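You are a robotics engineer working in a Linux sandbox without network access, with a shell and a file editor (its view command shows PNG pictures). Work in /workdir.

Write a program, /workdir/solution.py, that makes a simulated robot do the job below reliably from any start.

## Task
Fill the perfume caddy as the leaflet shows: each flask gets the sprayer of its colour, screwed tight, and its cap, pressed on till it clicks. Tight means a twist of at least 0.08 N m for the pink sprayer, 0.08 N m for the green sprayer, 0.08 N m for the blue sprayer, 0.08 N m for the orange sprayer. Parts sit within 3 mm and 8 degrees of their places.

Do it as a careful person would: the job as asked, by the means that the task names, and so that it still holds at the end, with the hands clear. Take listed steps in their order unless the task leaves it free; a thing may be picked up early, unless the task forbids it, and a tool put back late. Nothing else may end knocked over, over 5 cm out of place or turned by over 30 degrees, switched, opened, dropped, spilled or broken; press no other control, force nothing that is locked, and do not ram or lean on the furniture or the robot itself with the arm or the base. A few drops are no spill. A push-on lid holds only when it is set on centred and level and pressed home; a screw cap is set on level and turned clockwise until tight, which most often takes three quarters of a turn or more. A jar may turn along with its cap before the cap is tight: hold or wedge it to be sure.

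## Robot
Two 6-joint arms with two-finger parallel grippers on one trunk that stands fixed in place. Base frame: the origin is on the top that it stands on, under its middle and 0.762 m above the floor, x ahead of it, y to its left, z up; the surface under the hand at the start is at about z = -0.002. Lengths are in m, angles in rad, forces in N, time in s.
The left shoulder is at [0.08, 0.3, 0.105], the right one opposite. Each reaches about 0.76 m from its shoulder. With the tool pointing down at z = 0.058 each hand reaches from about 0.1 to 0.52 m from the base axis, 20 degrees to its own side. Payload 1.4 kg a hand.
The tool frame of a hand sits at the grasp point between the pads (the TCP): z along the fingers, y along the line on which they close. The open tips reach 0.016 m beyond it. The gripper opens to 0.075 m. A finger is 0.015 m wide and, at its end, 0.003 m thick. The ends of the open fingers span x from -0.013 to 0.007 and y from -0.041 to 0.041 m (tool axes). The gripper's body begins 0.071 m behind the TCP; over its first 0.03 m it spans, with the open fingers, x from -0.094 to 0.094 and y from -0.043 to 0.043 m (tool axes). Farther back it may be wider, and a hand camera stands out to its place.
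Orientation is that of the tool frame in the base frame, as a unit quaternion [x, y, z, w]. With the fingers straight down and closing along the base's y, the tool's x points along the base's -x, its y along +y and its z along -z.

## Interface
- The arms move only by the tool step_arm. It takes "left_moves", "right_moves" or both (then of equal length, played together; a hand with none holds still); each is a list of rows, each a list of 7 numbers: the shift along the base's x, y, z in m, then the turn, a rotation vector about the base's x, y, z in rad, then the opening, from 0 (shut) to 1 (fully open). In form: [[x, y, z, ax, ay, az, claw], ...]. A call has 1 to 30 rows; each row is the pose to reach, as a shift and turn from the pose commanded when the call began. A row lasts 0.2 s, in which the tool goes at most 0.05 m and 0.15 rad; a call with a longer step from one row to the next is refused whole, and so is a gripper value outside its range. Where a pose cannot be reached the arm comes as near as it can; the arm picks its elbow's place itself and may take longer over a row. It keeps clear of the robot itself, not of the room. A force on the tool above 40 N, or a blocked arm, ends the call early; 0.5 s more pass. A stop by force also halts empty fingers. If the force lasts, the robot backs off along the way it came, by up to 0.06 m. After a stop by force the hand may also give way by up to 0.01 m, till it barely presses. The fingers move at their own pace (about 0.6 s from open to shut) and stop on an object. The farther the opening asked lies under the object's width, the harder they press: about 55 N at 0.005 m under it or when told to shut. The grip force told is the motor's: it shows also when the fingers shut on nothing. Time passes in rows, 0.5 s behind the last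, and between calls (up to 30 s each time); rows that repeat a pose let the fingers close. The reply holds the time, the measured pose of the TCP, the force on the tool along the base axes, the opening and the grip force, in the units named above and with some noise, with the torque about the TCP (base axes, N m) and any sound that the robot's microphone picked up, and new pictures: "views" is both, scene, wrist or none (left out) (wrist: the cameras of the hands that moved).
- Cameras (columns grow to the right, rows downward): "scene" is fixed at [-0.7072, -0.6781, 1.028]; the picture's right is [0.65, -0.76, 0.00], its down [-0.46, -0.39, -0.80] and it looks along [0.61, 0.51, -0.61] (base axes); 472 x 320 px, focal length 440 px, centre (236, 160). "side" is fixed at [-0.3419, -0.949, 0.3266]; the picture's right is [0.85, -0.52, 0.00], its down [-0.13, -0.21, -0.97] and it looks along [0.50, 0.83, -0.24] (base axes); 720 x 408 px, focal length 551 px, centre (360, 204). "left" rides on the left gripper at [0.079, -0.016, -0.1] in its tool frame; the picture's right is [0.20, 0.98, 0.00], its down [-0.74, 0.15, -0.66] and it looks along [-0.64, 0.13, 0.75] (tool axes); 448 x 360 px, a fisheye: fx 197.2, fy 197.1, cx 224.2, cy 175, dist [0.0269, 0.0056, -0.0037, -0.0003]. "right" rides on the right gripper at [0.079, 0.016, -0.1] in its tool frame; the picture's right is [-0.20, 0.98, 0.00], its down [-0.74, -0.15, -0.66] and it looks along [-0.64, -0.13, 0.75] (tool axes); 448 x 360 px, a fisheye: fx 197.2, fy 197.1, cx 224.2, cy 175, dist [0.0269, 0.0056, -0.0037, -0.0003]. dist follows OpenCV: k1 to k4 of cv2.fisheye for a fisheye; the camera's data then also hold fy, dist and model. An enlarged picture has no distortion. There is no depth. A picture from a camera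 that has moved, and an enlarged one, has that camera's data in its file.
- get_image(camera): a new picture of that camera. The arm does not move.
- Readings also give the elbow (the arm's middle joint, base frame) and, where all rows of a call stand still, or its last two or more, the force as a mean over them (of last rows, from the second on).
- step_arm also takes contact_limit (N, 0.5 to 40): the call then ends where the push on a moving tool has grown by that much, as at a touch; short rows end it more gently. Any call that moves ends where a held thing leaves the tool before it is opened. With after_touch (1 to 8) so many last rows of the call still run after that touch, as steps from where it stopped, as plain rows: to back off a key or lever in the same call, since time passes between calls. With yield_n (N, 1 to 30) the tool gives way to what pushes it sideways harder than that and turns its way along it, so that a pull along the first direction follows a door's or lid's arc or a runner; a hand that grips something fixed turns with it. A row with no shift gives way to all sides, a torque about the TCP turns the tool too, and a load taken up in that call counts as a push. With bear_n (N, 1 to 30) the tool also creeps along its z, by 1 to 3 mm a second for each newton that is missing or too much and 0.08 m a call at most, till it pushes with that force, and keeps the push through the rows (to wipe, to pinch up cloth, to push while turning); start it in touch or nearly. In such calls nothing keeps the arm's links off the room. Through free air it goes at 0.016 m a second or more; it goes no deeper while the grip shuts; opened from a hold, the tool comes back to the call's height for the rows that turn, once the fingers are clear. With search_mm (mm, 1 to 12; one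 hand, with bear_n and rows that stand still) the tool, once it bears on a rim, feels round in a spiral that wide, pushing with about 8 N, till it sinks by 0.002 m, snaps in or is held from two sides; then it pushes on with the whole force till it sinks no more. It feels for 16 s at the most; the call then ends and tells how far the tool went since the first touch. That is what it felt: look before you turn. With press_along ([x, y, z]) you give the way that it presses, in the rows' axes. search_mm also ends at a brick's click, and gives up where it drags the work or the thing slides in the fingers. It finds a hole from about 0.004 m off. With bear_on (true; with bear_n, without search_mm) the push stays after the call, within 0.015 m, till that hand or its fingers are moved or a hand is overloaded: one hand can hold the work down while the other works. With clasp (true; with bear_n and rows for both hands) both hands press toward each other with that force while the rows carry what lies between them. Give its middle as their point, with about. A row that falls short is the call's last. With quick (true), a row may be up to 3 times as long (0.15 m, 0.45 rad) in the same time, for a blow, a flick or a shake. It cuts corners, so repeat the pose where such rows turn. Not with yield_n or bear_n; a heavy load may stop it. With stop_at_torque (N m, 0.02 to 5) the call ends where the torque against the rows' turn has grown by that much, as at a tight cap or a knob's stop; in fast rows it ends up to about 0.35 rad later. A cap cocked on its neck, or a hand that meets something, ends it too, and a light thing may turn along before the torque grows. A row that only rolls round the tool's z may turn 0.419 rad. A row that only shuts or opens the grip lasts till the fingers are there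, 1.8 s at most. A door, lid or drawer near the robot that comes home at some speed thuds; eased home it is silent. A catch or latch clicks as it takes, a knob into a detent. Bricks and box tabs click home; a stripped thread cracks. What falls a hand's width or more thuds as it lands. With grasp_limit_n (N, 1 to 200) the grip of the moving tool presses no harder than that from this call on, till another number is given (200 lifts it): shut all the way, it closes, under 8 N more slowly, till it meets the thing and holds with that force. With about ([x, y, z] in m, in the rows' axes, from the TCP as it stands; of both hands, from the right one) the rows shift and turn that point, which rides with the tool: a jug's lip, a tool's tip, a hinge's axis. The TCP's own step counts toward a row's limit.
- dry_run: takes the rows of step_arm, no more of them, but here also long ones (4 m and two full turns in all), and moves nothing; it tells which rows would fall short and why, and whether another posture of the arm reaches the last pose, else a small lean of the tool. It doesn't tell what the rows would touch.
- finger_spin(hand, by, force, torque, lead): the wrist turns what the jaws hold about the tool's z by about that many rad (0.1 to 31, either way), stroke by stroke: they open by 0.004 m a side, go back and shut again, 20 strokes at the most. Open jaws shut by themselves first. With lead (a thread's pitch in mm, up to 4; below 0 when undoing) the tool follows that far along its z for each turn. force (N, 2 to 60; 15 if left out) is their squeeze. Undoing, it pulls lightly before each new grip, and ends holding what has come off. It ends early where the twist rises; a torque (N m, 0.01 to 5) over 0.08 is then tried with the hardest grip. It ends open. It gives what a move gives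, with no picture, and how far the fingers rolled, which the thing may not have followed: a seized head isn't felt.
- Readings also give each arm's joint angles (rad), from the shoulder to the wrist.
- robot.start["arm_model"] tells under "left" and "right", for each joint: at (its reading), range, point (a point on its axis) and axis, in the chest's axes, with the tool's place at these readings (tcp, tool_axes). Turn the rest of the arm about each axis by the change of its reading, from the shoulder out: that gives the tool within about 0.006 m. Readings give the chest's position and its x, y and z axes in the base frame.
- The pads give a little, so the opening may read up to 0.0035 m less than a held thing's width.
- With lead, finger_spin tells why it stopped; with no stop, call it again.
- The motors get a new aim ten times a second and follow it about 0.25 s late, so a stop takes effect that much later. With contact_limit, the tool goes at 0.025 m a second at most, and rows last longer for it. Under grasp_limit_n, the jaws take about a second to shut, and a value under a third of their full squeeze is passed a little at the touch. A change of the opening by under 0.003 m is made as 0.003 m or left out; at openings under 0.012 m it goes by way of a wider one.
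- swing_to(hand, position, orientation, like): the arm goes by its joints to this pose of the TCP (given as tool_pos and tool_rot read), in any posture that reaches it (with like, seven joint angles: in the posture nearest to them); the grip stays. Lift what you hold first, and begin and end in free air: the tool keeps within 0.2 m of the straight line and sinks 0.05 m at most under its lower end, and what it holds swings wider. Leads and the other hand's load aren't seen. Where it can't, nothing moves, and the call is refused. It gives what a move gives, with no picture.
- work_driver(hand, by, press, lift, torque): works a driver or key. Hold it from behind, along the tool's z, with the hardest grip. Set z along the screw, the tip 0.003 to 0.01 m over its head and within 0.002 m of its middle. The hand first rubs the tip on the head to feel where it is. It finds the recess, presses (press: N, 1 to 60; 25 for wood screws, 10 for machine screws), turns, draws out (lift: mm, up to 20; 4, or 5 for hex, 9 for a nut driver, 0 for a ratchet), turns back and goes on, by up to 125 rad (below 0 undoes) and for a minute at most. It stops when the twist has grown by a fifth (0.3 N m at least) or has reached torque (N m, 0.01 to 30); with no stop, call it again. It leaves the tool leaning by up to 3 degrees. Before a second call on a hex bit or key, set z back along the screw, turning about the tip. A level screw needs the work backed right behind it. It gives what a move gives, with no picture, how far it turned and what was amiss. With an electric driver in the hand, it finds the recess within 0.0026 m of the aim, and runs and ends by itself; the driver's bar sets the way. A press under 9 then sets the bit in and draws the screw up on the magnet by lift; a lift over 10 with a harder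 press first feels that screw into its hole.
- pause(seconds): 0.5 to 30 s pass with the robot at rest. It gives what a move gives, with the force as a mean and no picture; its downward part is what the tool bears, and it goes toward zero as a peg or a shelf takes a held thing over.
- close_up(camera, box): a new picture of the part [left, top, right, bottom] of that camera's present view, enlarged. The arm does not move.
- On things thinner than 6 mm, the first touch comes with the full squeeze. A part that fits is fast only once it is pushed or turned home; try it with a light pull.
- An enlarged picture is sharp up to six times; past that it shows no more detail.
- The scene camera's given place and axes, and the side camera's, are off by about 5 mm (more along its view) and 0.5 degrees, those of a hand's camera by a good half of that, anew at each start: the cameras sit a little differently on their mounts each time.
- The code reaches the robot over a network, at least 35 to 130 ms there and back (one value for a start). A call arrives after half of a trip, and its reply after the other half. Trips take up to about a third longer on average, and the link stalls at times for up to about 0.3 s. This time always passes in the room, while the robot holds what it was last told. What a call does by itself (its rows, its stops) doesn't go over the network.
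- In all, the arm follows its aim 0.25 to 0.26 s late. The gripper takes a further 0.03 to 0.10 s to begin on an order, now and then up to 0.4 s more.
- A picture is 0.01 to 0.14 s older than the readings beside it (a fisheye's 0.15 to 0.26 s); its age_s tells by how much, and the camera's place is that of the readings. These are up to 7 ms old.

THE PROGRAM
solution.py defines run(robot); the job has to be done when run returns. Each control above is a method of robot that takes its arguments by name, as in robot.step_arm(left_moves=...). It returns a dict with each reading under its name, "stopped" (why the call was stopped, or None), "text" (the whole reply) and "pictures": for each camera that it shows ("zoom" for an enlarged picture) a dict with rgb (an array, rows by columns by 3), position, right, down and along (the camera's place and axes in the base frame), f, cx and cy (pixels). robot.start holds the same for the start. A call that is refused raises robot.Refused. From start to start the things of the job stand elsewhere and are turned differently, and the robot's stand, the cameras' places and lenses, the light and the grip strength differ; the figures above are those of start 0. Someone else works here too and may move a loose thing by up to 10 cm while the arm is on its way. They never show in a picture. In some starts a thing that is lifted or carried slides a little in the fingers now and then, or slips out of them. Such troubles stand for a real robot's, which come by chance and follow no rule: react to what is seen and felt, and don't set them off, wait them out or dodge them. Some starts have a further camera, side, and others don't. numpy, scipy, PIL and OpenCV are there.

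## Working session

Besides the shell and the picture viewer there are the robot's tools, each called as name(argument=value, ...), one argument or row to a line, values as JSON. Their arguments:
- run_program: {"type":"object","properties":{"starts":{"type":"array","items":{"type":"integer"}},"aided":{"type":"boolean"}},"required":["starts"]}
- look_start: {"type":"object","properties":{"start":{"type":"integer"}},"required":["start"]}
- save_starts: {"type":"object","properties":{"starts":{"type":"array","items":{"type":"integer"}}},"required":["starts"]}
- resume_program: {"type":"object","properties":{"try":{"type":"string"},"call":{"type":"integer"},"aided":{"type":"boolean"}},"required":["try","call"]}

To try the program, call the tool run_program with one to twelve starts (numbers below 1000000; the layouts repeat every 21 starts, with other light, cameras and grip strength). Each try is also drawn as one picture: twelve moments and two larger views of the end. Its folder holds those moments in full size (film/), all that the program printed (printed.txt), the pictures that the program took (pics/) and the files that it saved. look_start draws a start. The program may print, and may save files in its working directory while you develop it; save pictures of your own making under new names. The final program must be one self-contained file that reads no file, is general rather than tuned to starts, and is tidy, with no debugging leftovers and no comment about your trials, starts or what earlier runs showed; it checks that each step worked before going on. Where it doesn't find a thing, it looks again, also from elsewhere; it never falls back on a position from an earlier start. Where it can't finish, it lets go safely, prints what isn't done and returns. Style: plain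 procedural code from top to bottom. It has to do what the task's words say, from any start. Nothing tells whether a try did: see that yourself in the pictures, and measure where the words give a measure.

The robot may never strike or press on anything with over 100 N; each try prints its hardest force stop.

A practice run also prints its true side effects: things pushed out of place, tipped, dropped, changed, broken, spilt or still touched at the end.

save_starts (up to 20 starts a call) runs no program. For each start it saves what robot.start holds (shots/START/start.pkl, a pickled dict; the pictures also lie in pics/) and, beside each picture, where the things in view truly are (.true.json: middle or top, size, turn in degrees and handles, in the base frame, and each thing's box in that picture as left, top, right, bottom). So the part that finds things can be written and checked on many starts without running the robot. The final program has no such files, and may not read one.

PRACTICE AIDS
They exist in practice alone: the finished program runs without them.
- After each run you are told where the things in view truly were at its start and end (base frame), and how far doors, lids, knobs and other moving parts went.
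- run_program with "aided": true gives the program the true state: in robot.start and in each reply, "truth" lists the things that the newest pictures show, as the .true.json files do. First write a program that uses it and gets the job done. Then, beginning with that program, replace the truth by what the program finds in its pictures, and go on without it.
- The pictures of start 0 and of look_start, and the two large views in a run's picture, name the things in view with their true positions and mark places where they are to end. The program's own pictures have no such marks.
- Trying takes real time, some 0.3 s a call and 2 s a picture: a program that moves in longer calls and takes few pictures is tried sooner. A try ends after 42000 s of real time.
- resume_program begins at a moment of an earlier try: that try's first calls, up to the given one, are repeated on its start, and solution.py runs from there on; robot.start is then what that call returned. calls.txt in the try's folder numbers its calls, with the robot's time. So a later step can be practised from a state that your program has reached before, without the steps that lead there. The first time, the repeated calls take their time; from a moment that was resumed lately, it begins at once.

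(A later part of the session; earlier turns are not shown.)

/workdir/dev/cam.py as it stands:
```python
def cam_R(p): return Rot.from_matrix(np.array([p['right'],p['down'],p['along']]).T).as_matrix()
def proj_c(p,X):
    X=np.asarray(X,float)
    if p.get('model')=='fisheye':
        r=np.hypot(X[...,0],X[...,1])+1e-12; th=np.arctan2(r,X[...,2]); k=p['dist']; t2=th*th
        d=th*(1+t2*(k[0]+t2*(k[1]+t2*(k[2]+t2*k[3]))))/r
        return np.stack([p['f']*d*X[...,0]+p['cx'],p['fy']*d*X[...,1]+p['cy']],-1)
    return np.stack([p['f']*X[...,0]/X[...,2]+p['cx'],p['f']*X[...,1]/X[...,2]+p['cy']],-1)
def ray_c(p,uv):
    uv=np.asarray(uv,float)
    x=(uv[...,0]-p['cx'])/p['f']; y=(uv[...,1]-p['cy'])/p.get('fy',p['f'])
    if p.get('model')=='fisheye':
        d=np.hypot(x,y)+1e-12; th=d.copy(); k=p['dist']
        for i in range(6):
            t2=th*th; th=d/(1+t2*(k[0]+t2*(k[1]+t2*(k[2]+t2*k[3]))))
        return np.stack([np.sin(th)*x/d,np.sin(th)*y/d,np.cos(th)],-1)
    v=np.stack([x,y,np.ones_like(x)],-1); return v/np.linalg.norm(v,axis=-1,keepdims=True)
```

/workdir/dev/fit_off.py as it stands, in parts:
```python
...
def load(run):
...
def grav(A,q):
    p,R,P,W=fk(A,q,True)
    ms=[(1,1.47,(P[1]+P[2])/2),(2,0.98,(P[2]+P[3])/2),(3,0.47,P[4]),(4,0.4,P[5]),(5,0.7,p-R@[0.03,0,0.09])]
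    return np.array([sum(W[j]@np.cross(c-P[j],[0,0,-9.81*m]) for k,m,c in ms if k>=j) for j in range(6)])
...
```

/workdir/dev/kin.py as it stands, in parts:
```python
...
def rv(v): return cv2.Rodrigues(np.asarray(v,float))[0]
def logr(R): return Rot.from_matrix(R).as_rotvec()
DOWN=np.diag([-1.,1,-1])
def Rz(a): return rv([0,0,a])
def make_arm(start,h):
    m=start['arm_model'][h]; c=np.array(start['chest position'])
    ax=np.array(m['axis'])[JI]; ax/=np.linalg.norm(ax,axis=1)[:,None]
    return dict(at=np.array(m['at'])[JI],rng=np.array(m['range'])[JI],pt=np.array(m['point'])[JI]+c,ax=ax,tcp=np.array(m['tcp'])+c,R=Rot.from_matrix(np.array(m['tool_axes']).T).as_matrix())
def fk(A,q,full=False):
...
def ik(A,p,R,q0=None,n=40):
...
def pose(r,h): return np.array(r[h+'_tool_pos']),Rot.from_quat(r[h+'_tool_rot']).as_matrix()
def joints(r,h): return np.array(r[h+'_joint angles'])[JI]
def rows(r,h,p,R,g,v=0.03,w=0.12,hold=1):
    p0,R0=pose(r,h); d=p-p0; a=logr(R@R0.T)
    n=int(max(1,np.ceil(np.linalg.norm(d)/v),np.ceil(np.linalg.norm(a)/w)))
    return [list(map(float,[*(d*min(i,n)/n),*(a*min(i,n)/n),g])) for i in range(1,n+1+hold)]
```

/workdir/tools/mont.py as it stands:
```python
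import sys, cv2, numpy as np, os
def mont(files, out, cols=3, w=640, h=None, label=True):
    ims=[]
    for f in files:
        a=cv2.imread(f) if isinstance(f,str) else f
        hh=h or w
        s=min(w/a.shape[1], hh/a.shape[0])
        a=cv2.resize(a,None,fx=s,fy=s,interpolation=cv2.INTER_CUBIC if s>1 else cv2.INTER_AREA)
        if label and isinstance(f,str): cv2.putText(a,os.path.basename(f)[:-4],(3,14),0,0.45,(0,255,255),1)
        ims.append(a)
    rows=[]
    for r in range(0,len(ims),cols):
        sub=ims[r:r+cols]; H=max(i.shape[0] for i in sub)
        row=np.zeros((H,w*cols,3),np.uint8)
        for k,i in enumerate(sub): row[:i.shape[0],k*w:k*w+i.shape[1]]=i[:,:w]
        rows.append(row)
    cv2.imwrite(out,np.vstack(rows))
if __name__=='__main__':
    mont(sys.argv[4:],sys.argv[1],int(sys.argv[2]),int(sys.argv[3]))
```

```bash
cd /workdir; cat > dev/fit_off2.py <<'EOF'
import sys; sys.path.insert(0,'dev')
from fit_off import *
def fkv(A,Q,dT,dR):
    n=len(Q); R=np.tile(np.eye(3),(n,1,1)); t=np.zeros((n,3))
    for j in range(6):
        E=rv(dR[j]); t=t+R@(dT[j]+A['pt'][j]-E@A['pt'][j]); R=R@E
        Rj=Rot.from_rotvec(np.outer(Q[:,j]-A['at'][j],A['ax'][j])).as_matrix()
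        t=t+np.einsum('nij,nj->ni',R,A['pt'][j]-Rj@A['pt'][j]); R=R@Rj
    return R@A['tcp']+t,R@A['R']
for run in sys.argv[1:]:
    D=load(run)
    for d in D.values():
        d['G']=np.array([grav(d['A'],q) for q in d['Q']]); d['S']=np.tanh(np.diff(np.vstack([d['q0'],d['Q']]),axis=0)/0.02)
    blocks=dict(off=(6,.05),mt=(3,.003),mr=(3,.006),grav=(6,.02),back=(6,.01),sg=(6,.003),base=(3,.02),baseR=(3,.02),poff=(6,.05),link=(15,.005),linkR=(15,.01),gain=(6,.02),ecc=(12,.01))
    for extra in([],['base'],['base','baseR'],['poff'],['base','link'],['base','linkR'],['base','gain'],['base','ecc'],['base','gain','link','linkR','baseR']):
        names=['off','mt','mr','grav','back','sg']+extra
        sig=np.concatenate([[blocks[k][1]]*blocks[k][0] for k in names]); m=len(sig)
        def un(x):
            o={k:np.zeros(v[0]) for k,v in blocks.items()}; i=0
            for k in names: o[k]=x[i:i+blocks[k][0]]; i+=blocks[k][0]
            return o
        def res(x):
            o=[]
            for a,d in enumerate(D.values()):
                u=un(x[7+a*m:7+a*m+m]); Q=d['Q']+u['off']+u['grav']*d['G']+u['back']*d['S']+u['sg']*np.tanh(d['G']/.03)+u['gain']*(d['Q']-d['A']['at'])+u['ecc'][:6]*np.sin(d['Q'])+u['ecc'][6:]*np.cos(d['Q'])
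                dT=np.r_[u['base'],u['link']].reshape(6,3); dR=np.r_[u['baseR'],u['linkR']].reshape(6,3)
                p,R=fkv(d['A'],Q,dT,dR)
                if 'poff' in extra: p=fkv(d['A'],Q+u['poff'],dT,dR)[0]
                c=p+R@(d['mt']+u['mt']); Rr=R@rv(u['mr'])@d['mR']
                c=(c-[.3,0,.1])@rv(x[3:6]).T*(1+x[6])+x[:3]+[.3,0,.1]; Rr=rv(x[3:6])@Rr
                o.append(np.hstack([(c-d['C'])*1000,np.degrees(logr(Rr@d['R'].transpose(0,2,1)))*5]))
            return np.r_[np.ravel(o),x[7:]/np.tile(sig,2)*0.4]
        s=least_squares(res,np.zeros(7+2*m),method='lm'); e=s.fun[:-2*m].reshape(-1,6)
        print(run,extra,'mm',np.sqrt((e[:,:3]**2).mean(0)),'deg',np.sqrt((e[:,3:]**2).mean(0))/5,'scale %.4f'%s.x[6])
        if extra in(['base','gain'],) or len(extra)>3:
            for a in(0,1):
                u=un(s.x[7+a*m:7+a*m+m]); print('    ',{k:str(u[k]*(1000 if k in('mt','base','link','gain') else 57.3)) for k in names if len(extra)<3 or k in extra})
EOF
python3 dev/fit_off2.py 003_start1 003_start2
```

```text
003_start1 [] mm [0.5  0.46 0.61] deg [0.14 0.14 0.1 ] scale -0.0077
003_start1 ['base'] mm [0.48 0.46 0.59] deg [0.14 0.14 0.1 ] scale -0.0093
003_start1 ['base', 'baseR'] mm [0.47 0.46 0.53] deg [0.11 0.12 0.1 ] scale -0.0087
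003_start1 ['poff'] mm [0.49 0.45 0.57] deg [0.13 0.14 0.1 ] scale -0.0075
003_start1 ['base', 'link'] mm [0.44 0.46 0.55] deg [0.13 0.14 0.1 ] scale -0.0128
003_start1 ['base', 'linkR'] mm [0.46 0.46 0.55] deg [0.13 0.13 0.1 ] scale -0.0104
003_start1 ['base', 'gain'] mm [0.47 0.46 0.58] deg [0.13 0.14 0.1 ] scale -0.0101
     {'off': '[-0.74  1.2   0.14  4.12 -1.67 -3.76]', 'mt': '[-1.74  1.09 -0.93]', 'mr': '[-0.09 -0.02 -0.09]', 'grav': '[ 0.   -0.16  0.06  0.91  1.03  0.43]', 'back': '[-0.15 -0.02 -0.03 -0.05 -0.08 -0.04]', 'sg': '[ 0.    0.    0.    0.09  0.07 -0.03]', 'base': '[ 5.41 -0.67 -1.31]', 'gain': '[-0.87 29.05  1.21 12.19  2.55 -0.17]'}
     {'off': '[ 0.42  0.74 -1.28  0.4  -0.11 -0.21]', 'mt': '[-1.02  2.53 -0.67]', 'mr': '[-0.28 -0.08 -0.06]', 'grav': '[ 0.   -0.01  0.27  0.2   0.29 -0.08]', 'back': '[-0.15 -0.07 -0.03  0.   -0.06 -0.05]', 'sg': '[ 0.    0.   -0.    0.11  0.05  0.04]', 'base': '[-5.41  0.67  1.31]', 'gain': '[ 1.94 10.6   0.64 -3.61 -0.91 -0.62]'}
003_start1 ['base', 'ecc'] mm [0.46 0.46 0.58] deg [0.13 0.13 0.1 ] scale -0.0100
003_start1 ['base', 'gain', 'link', 'linkR', 'baseR'] mm [0.44 0.45 0.46] deg [0.1  0.12 0.09] scale -0.0211
     {'base': '[ 4.78 -4.09 -0.84]', 'gain': '[-0.53  6.29  9.44 25.69  9.3  -0.09]', 'link': '[-0.81 -0.35 -0.05  0.33 -0.34  0.56 -0.01 -0.34  2.37  1.51 -0.33  1.89  1.47  0.61  0.16]', 'linkR': '[-0.21 -0.   -0.02  0.08 -0.02 -0.04 -0.15  0.12  0.34  0.07  0.16 -0.22  0.07 -0.02  0.14]', 'baseR': '[-0.06  0.34 -0.1 ]'}
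     {'base': '[-4.78  4.09  0.84]', 'gain': '[ 0.76  3.91 13.8   9.8  -4.17 -1.13]', 'link': '[ 1.03 -0.21  0.05  0.67 -0.21 -0.66 -0.24 -0.2   1.14  1.53 -0.21  1.04  1.52  1.31 -0.47]', 'linkR': '[-0.14 -0.   -0.02 -0.07 -0.06 -0.08  0.19  0.01  0.14 -0.02  0.04 -0.2  -0.02  0.13  0.  ]', 'baseR': '[ 0.03 -0.34 -0.07]'}
003_start2 [] mm [0.49 0.54 0.67] deg [0.14 0.12 0.09] scale -0.0116
003_start2 ['base'] mm [0.49 0.5  0.63] deg [0.14 0.12 0.09] scale -0.0085
003_start2 ['base', 'baseR'] mm [0.49 0.5  0.57] deg [0.12 0.11 0.08] scale -0.0090
003_start2 ['poff'] mm [0.47 0.51 0.62] deg [0.13 0.12 0.09] scale -0.0121
003_start2 ['base', 'link'] mm [0.46 0.52 0.61] deg [0.14 0.12 0.09] scale -0.0134
003_start2 ['base', 'linkR'] mm [0.46 0.5  0.61] deg [0.13 0.11 0.08] scale -0.0106
003_start2 ['base', 'gain'] mm [0.47 0.51 0.63] deg [0.14 0.12 0.06] scale -0.0037
     {'off': '[ 0.95  1.59  0.74 -3.91 -0.33 -2.54]', 'mt': '[-2.18 -2.27 -3.8 ]', 'mr': '[-0.08 -0.14  0.02]', 'grav': '[ 0.   -0.17 -0.05  0.06 -0.41 -0.06]', 'back': '[-0.15 -0.02 -0.04 -0.05 -0.11 -0.06]', 'sg': '[ 0.    0.01  0.    0.07  0.11 -0.06]', 'base': '[-5.87  2.51  2.4 ]', 'gain': '[-3.02 19.49 -9.06 -5.13 -4.83  0.28]'}
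     {'off': '[-0.32  0.14 -0.28  1.5   1.68 -0.86]', 'mt': '[-1.87  1.49 -0.43]', 'mr': '[ 0.05  0.06 -0.02]', 'grav': '[ 0.    0.01  0.04 -0.07 -0.75 -0.05]', 'back': '[-0.14 -0.05 -0.03 -0.03 -0.05 -0.03]', 'sg': '[ 0.    0.   -0.    0.12  0.05  0.01]', 'base': '[ 5.87 -2.51 -2.4 ]', 'gain': '[ -0.67  -1.47  -7.94 -12.49 -12.02  -0.35]'}
003_start2 ['base', 'ecc'] mm [0.47 0.5  0.63] deg [0.14 0.12 0.06] scale -0.0040
003_start2 ['base', 'gain', 'link', 'linkR', 'baseR'] mm [0.44 0.51 0.53] deg [0.11 0.11 0.05] scale -0.0075
     {'base': '[-5.75  1.69  0.3 ]', 'gain': '[ -2.78  17.94 -16.69 -17.75 -10.79   0.31]', 'link': '[-1.59  0.1   0.02  1.35  0.12  2.09  5.01  0.16 -2.24 -0.65  0.11 -0.06 -0.6   0.7   2.48]', 'linkR': '[ 0.29  0.06  0.03  0.14  0.04  0.13 -0.04 -0.12 -0.02  0.   -0.13  0.18 -0.   -0.04  0.09]', 'baseR': '[0.09 0.27 0.13]'}
     {'base': '[ 5.75 -1.69 -0.3 ]', 'gain': '[ -0.48  -0.12   2.    -3.96 -11.25  -0.47]', 'link': '[ 0.16 -0.13 -0.02 -0.44 -0.12 -1.36 -0.22 -0.13  0.76 -0.1  -0.13  0.66 -0.11  0.78 -0.02]', 'linkR': '[-0.09  0.01  0.02 -0.02  0.   -0.01 -0.11  0.05  0.06  0.07  0.05 -0.09  0.06  0.02 -0.03]', 'baseR': '[-0.08 -0.27  0.06]'}
```

```bash
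cd /workdir
cat > dev/exp2.py <<'EOF'
def run(robot):
    r=robot.start; log=[]
    A={h:make_arm(r,h) for h in ('left','right')}
    def go(h,p,R,g=1):
        nonlocal r
        for k in range(2):
            r=robot.step_arm(**{h+'_moves':rows(r,h,p,R,g,hold=3)[:30]})
    def zoom(cam,X,size):
        p=robot.get_image(camera=cam)['pictures'][cam]
        Xc=(X-p['position'])@cam_R(p); u=proj_c(p,Xc); s=size/np.linalg.norm(Xc)*p['f']/2
        z=robot.close_up(camera=cam,box=[int(max(0,u[0]-s)),int(max(0,u[1]-s)),int(u[0]+s),int(u[1]+s)])
        log.append((cam,dict(r),z['pictures']['zoom']))
    P=np.array([0.27,-0.44,0.11]); c=r['pictures']['side']['position']; az=np.arctan2(*(P-c)[1::-1])
    for yaw in (az,az-np.pi/2,az-np.pi):
        for g in (1,0.3):
            go('right',P,Rz(yaw)@DOWN,g)
            zoom('side',P+[0,0,0.11],0.32); zoom('side',P+[0,0,0.04],0.13)
    go('right',np.array([0.3,-0.3,0.15]),DOWN)
    go('right',np.array([0.27,-0.06,0.15]),Rz(0)@DOWN)
    go('left',np.array([0.25,0.17,0.2]),Rz(-np.pi/2)@rv([0,-0.8,0])@DOWN)
    for yaw in (0,np.pi/2,2.6):
        go('right',np.array([0.27,-0.06,0.15]),Rz(yaw)@DOWN)
        zoom('left',np.array([0.27,-0.06,0.19]),0.2)
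    go('right',np.array([0.27,-0.13,0.08]),DOWN)
    for g in (1,0.6,0.3,0):
        go('right',np.array([0.27,-0.13,0.08]),DOWN,g)
        zoom('right',np.array([0.27,-0.13,0.08]),0.11)
    pickle.dump(log,open('log.pkl','wb'))
EOF
cat dev/kin.py dev/cam.py dev/exp2.py > solution.py
```

```text
(no output)
```

run_program(
  starts=[0],
  aided=true,
)

```text
start 0: the program ran to its end; ended at 74 s after 72 calls; force stops 0; side effects: none; picture: runs/004_start0/film.png
truly, at the start (base frame, m): pink scent flask middle [0.311, 0.293, 0.038], turned 40.0 degrees; green scent flask middle [0.28, 0.167, 0.038], turned -23.0 degrees; blue scent flask middle [0.432, -0.437, 0.038], turned -158.0 degrees; orange scent flask middle [0.262, -0.395, 0.038], turned -132.0 degrees; little funnel middle [0.457, -0.231, 0.019], turned 124.0 degrees; dropper middle [0.278, -0.338, 0.03], turned -47.0 degrees; pink sprayer middle [0.262, 0.29, 0.014], turned -156.0 degrees; pink flask cap middle [0.406, 0.298, 0.017], turned 74.0 degrees; green sprayer middle [0.239, 0.214, 0.014], turned -109.0 degrees; green flask cap middle [0.431, 0.239, 0.017], turned -92.0 degrees; blue sprayer middle [0.395, -0.09, 0.014], turned 123.0 degrees; blue flask cap middle [0.318, -0.383, 0.017], turned -69.0 degrees; orange sprayer middle [0.373, -0.046, 0.014], turned -178.0 degrees; orange flask cap middle [0.254, -0.454, 0.017], turned -147.0 degrees; lipstick stand middle [0.55, -0.256, 0.013], turned 91.0 degrees; perfume caddy middle [0.299, -0.155, 0.021], turned -89.0 degrees
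truly, at the end (base frame, m): pink scent flask middle [0.311, 0.293, 0.038], turned 40.0 degrees; green scent flask middle [0.28, 0.167, 0.038], turned -23.0 degrees; blue scent flask middle [0.432, -0.437, 0.038], turned -158.0 degrees; orange scent flask middle [0.262, -0.395, 0.038], turned -132.0 degrees; little funnel middle [0.457, -0.231, 0.019], turned 124.0 degrees; dropper middle [0.278, -0.338, 0.03], turned -47.0 degrees; pink sprayer middle [0.262, 0.29, 0.014], turned -156.0 degrees; pink flask cap middle [0.406, 0.298, 0.017], turned 74.0 degrees; green sprayer middle [0.239, 0.214, 0.014], turned -109.0 degrees; green flask cap middle [0.431, 0.239, 0.017], turned -92.0 degrees; blue sprayer middle [0.395, -0.09, 0.014], turned 123.0 degrees; blue flask cap middle [0.318, -0.383, 0.017], turned -69.0 degrees; orange sprayer middle [0.373, -0.046, 0.014], turned -178.0 degrees; orange flask cap middle [0.254, -0.454, 0.017], turned -147.0 degrees; perfume caddy middle [0.299, -0.155, 0.021], turned -89.0 degrees; purple work board middle [0.317, -0.062, 0.026], turned -89.0 degrees
```

```bash
cd /workdir; P=$(ls -d runs/004*)/pics; python3 tools/mont.py /tmp/a.png 2 900 $(ls $P/*zoom.png | sed -n '1p;2p;5p;6p;9p;12p');  python3 tools/mont.py /tmp/b.png 4 448 $(ls $P/*zoom.png | sed -n '13,$p')
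```

```text
(no output)
```

View /tmp/a.png

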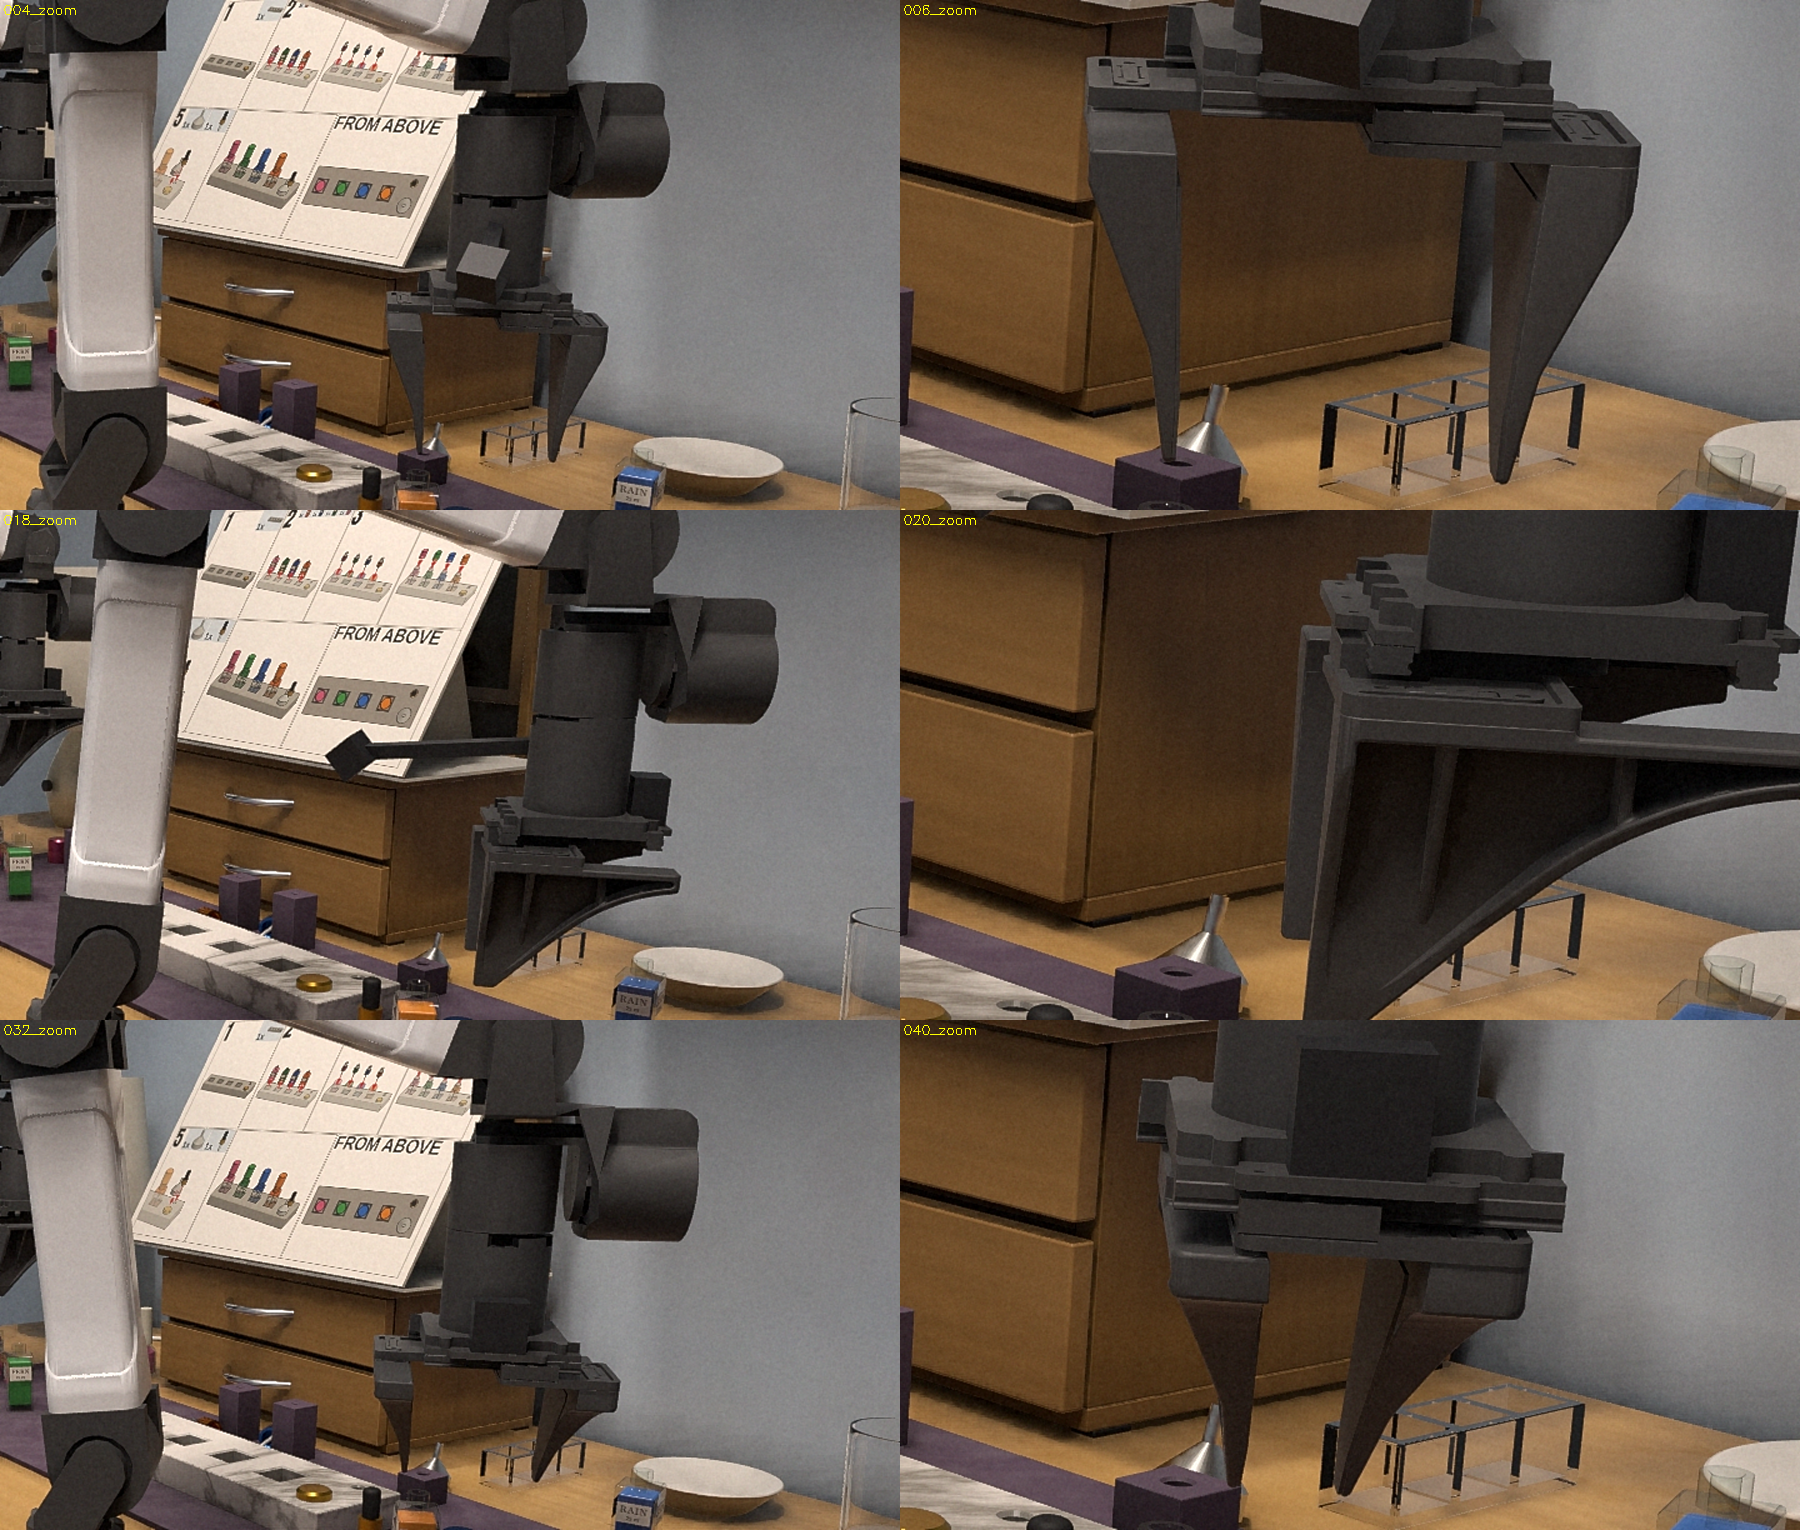

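View /tmp/b.png

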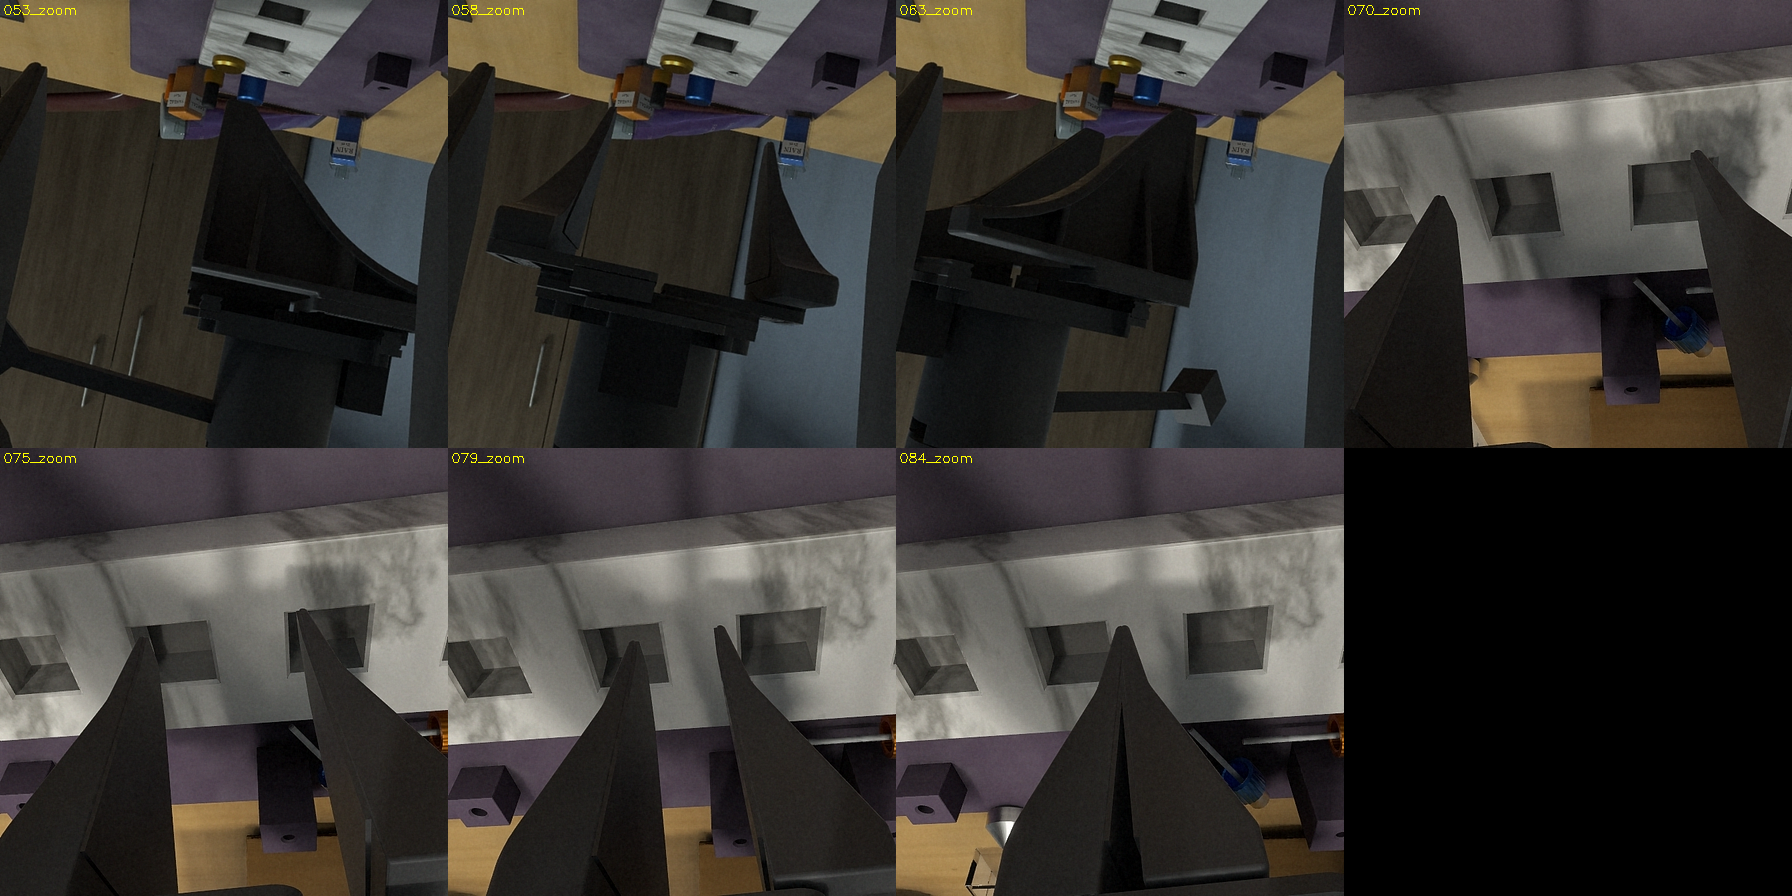

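```bash
cd /workdir; cat > /tmp/t2.py <<'EOF'
exec(open('dev/kin.py').read()); exec(open('dev/cam.py').read())
log=pickle.load(open('runs/004_start0/log.pkl','rb')); s=pickle.load(open('shots/0/start.pkl','rb')); A=make_arm(s,'right')
off=np.radians([-0.63,0.3,0.0,0.62,0.83,-5.72]); out=[]
for i,ax,val in ((4,1,0.040),(0,0,0.004)):
    cam,r,p=log[i]; t,R=fk(A,joints(r,'right')+off)
    if ax==1: val*=np.sign((R.T@(p['position']-t))[1])
    a,z=np.meshgrid(np.arange(-.16,.10,.0003),np.arange(-.22,.03,.0003))
    X=np.stack([a,a*0+val,z] if ax==1 else [a*0+val,a,z],-1)@R.T+t
    u=(proj_c(p,(X-p['position'])@cam_R(p))-.5).astype(np.float32)
    im=cv2.remap((255*(p['rgb'][...,::-1]/255)**.6).astype(np.uint8),u[...,0],u[...,1],cv2.INTER_CUBIC)
    for k in range(-16,10,2): x=int((k/100+.16)/.0003); cv2.line(im,(x,0),(x,999),(0,255,0),1); cv2.putText(im,str(k*10),(x+2,12),0,.4,(0,0,255))
    for k in range(-22,3,2): y=int((k/100+.22)/.0003); cv2.line(im,(0,y),(999,y),(0,255,0),1); cv2.putText(im,str(k*10),(2,y-2),0,.4,(0,0,255))
    out.append(im)
cv2.imwrite('/tmp/a.png',np.hstack(out))
EOF
python3 /tmp/t2.py
```

```text
(no output)
```

View /tmp/a.png

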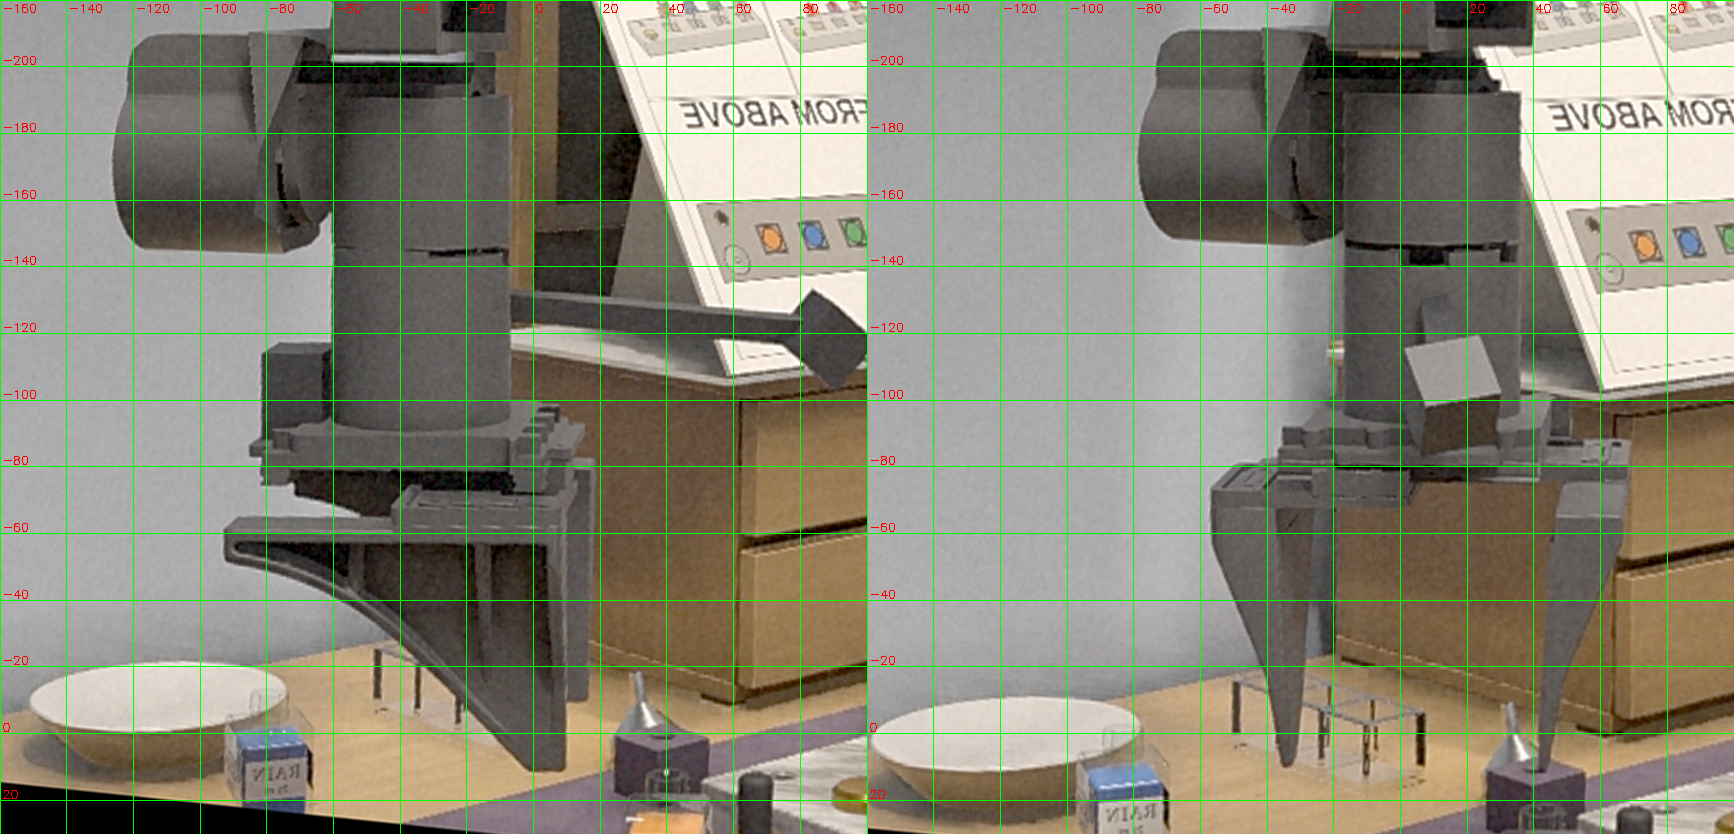

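```bash
cd /workdir
cat > dev/exp3.py <<'EOF'
import os
def run(robot):
    t=time.time(); a=np.random.rand(1000,1000); a@a; [rv([.1,.2,.3])@np.eye(3) for i in range(100000)]
    print(os.cpu_count(),time.time()-t)
    r=robot.start; h='right'; A=make_arm(r,h); f=open('log.txt','w'); L=[]
    np.set_printoptions(suppress=True,precision=2,linewidth=200)
    cp,cR=pose(r,h); qc=ik(A,cp,cR)[0]
    def goq(q,hold=1,n=None,**kw):
        nonlocal r,cp,cR,qc
        n=n or int(np.abs(q-qc).max()/0.05)+1; rw=[]
        for i in range(1,n+1+hold):
            p,R=fk(A,qc+(q-qc)*min(i,n)/n); rw.append([*map(float,p-cp),*map(float,logr(R@cR.T)),0.0])
        d=q-qc; r=robot.step_arm(right_moves=rw,**kw); cp,cR,qc=p,R,q
        pm,Rm=pose(r,h); qm=ik(A,pm,Rm,q)[0]
        print(np.degrees(d),'|',np.degrees(qc-joints(r,h)),'|',(cp-pm)*1000,r[h+'_force'],r[h+'_wrist_torque'],r['stopped'],r['time'],file=f)
    q0=ik(A,np.array([.3,-.12,.11]),DOWN)[0]
    goq(q0); goq(q0); goq(q0,10)
    for s in (1,-1,1):
        goq(qc+s*0.05); goq(qc,4)
    for i in range(10): goq(qc-0.003)
    for i in range(10): goq(qc+0.003)
    for P in ([.22,-.25,.1],[.4,-.36,.1],[.27,.05,.06]):
        q0=ik(A,np.array(P),DOWN)[0]; goq(q0-.03);goq(q0+.02);goq(q0-.03);goq(q0)
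    print('press',file=f)
    for z in np.arange(.03,-.006,-.004): goq(ik(A,np.array([.27,.05,z]),DOWN)[0],2); print(z,r[h+'_tool_pos'],file=f)
    goq(q0);goq(q0+.02);goq(q0-.02)
    goq(ik(A,np.array([.27,.05,-0.01]),DOWN)[0],0,14,contact_limit=4); print(r['text'],file=f)
    for z in (0,0.03): r=robot.step_arm(right_moves=[[0,0,z,0,0,0,0]]*3); print(r[h+'_tool_pos'],r[h+'_force'],file=f)
    print(robot.dry_run(right_moves=[[0,0,.3,0,0,0,0]])['text'],file=f)
    f.close()
EOF
cat dev/kin.py dev/cam.py dev/exp3.py > solution.py; python3 -c "
exec(open('dev/kin.py').read())
t=time.time(); a=np.random.rand(1000,1000); a@a; [rv([.1,.2,.3])@np.eye(3) for i in range(100000)]; print(time.time()-t)"
```

```text
0.6950094699859619
```

run_program(
  starts=[0],
  aided=true,
)

```text
start 0: the program ran to its end; ended at 76 s after 57 calls; force stops 1, the hardest at 40 N; side effects: chest was pushed out of place; b polish was pushed out of place; scent leaflet is still touched; picture: runs/005_start0/film.png
truly, at the start (base frame, m): pink scent flask middle [0.311, 0.293, 0.038], turned 40.0 degrees; green scent flask middle [0.28, 0.167, 0.038], turned -23.0 degrees; blue scent flask middle [0.432, -0.437, 0.038], turned -158.0 degrees; orange scent flask middle [0.262, -0.395, 0.038], turned -132.0 degrees; little funnel middle [0.457, -0.231, 0.019], turned 124.0 degrees; dropper middle [0.278, -0.338, 0.03], turned -47.0 degrees; pink sprayer middle [0.262, 0.29, 0.014], turned -156.0 degrees; pink flask cap middle [0.406, 0.298, 0.017], turned 74.0 degrees; green sprayer middle [0.239, 0.214, 0.014], turned -109.0 degrees; green flask cap middle [0.431, 0.239, 0.017], turned -92.0 degrees; blue sprayer middle [0.395, -0.09, 0.014], turned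 123.0 degrees; blue flask cap middle [0.318, -0.383, 0.017], turned -69.0 degrees; orange sprayer middle [0.373, -0.046, 0.014], turned -178.0 degrees; orange flask cap middle [0.254, -0.454, 0.017], turned -147.0 degrees; lipstick stand middle [0.55, -0.256, 0.013], turned 91.0 degrees; perfume caddy middle [0.299, -0.155, 0.021], turned -89.0 degrees
truly, at the end (base frame, m): pink scent flask middle [0.228, 0.299, 0.038], turned 46.0 degrees; green scent flask middle [0.21, 0.171, 0.038], turned -17.0 degrees; blue scent flask middle [0.422, -0.415, 0.038], turned -152.0 degrees; orange scent flask middle [0.249, -0.39, 0.038], turned -126.0 degrees; little funnel middle [0.452, -0.227, 0.016], turned 118.0 degrees; dropper middle [0.258, -0.332, 0.03], turned -41.0 degrees; pink sprayer middle [0.179, 0.291, 0.014], turned -150.0 degrees; pink flask cap middle [0.323, 0.314, 0.017], turned 79.0 degrees; green sprayer middle [0.165, 0.213, 0.014], turned -103.0 degrees; green flask cap middle [0.353, 0.257, 0.017], turned -86.0 degrees; blue sprayer middle [0.35, -0.074, 0.014], turned 128.0 degrees; blue flask cap middle [0.303, -0.373, 0.017], turned -63.0 degrees; orange sprayer middle [0.324, -0.032, 0.014], turned -172.0 degrees; orange flask cap middle [0.246, -0.45, 0.017], turned -141.0 degrees; purple work board middle [0.269, -0.054, 0.026], turned -83.0 degrees; perfume caddy middle [0.261, -0.148, 0.021], turned -83.0 degrees
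2 0.706648588180542
```

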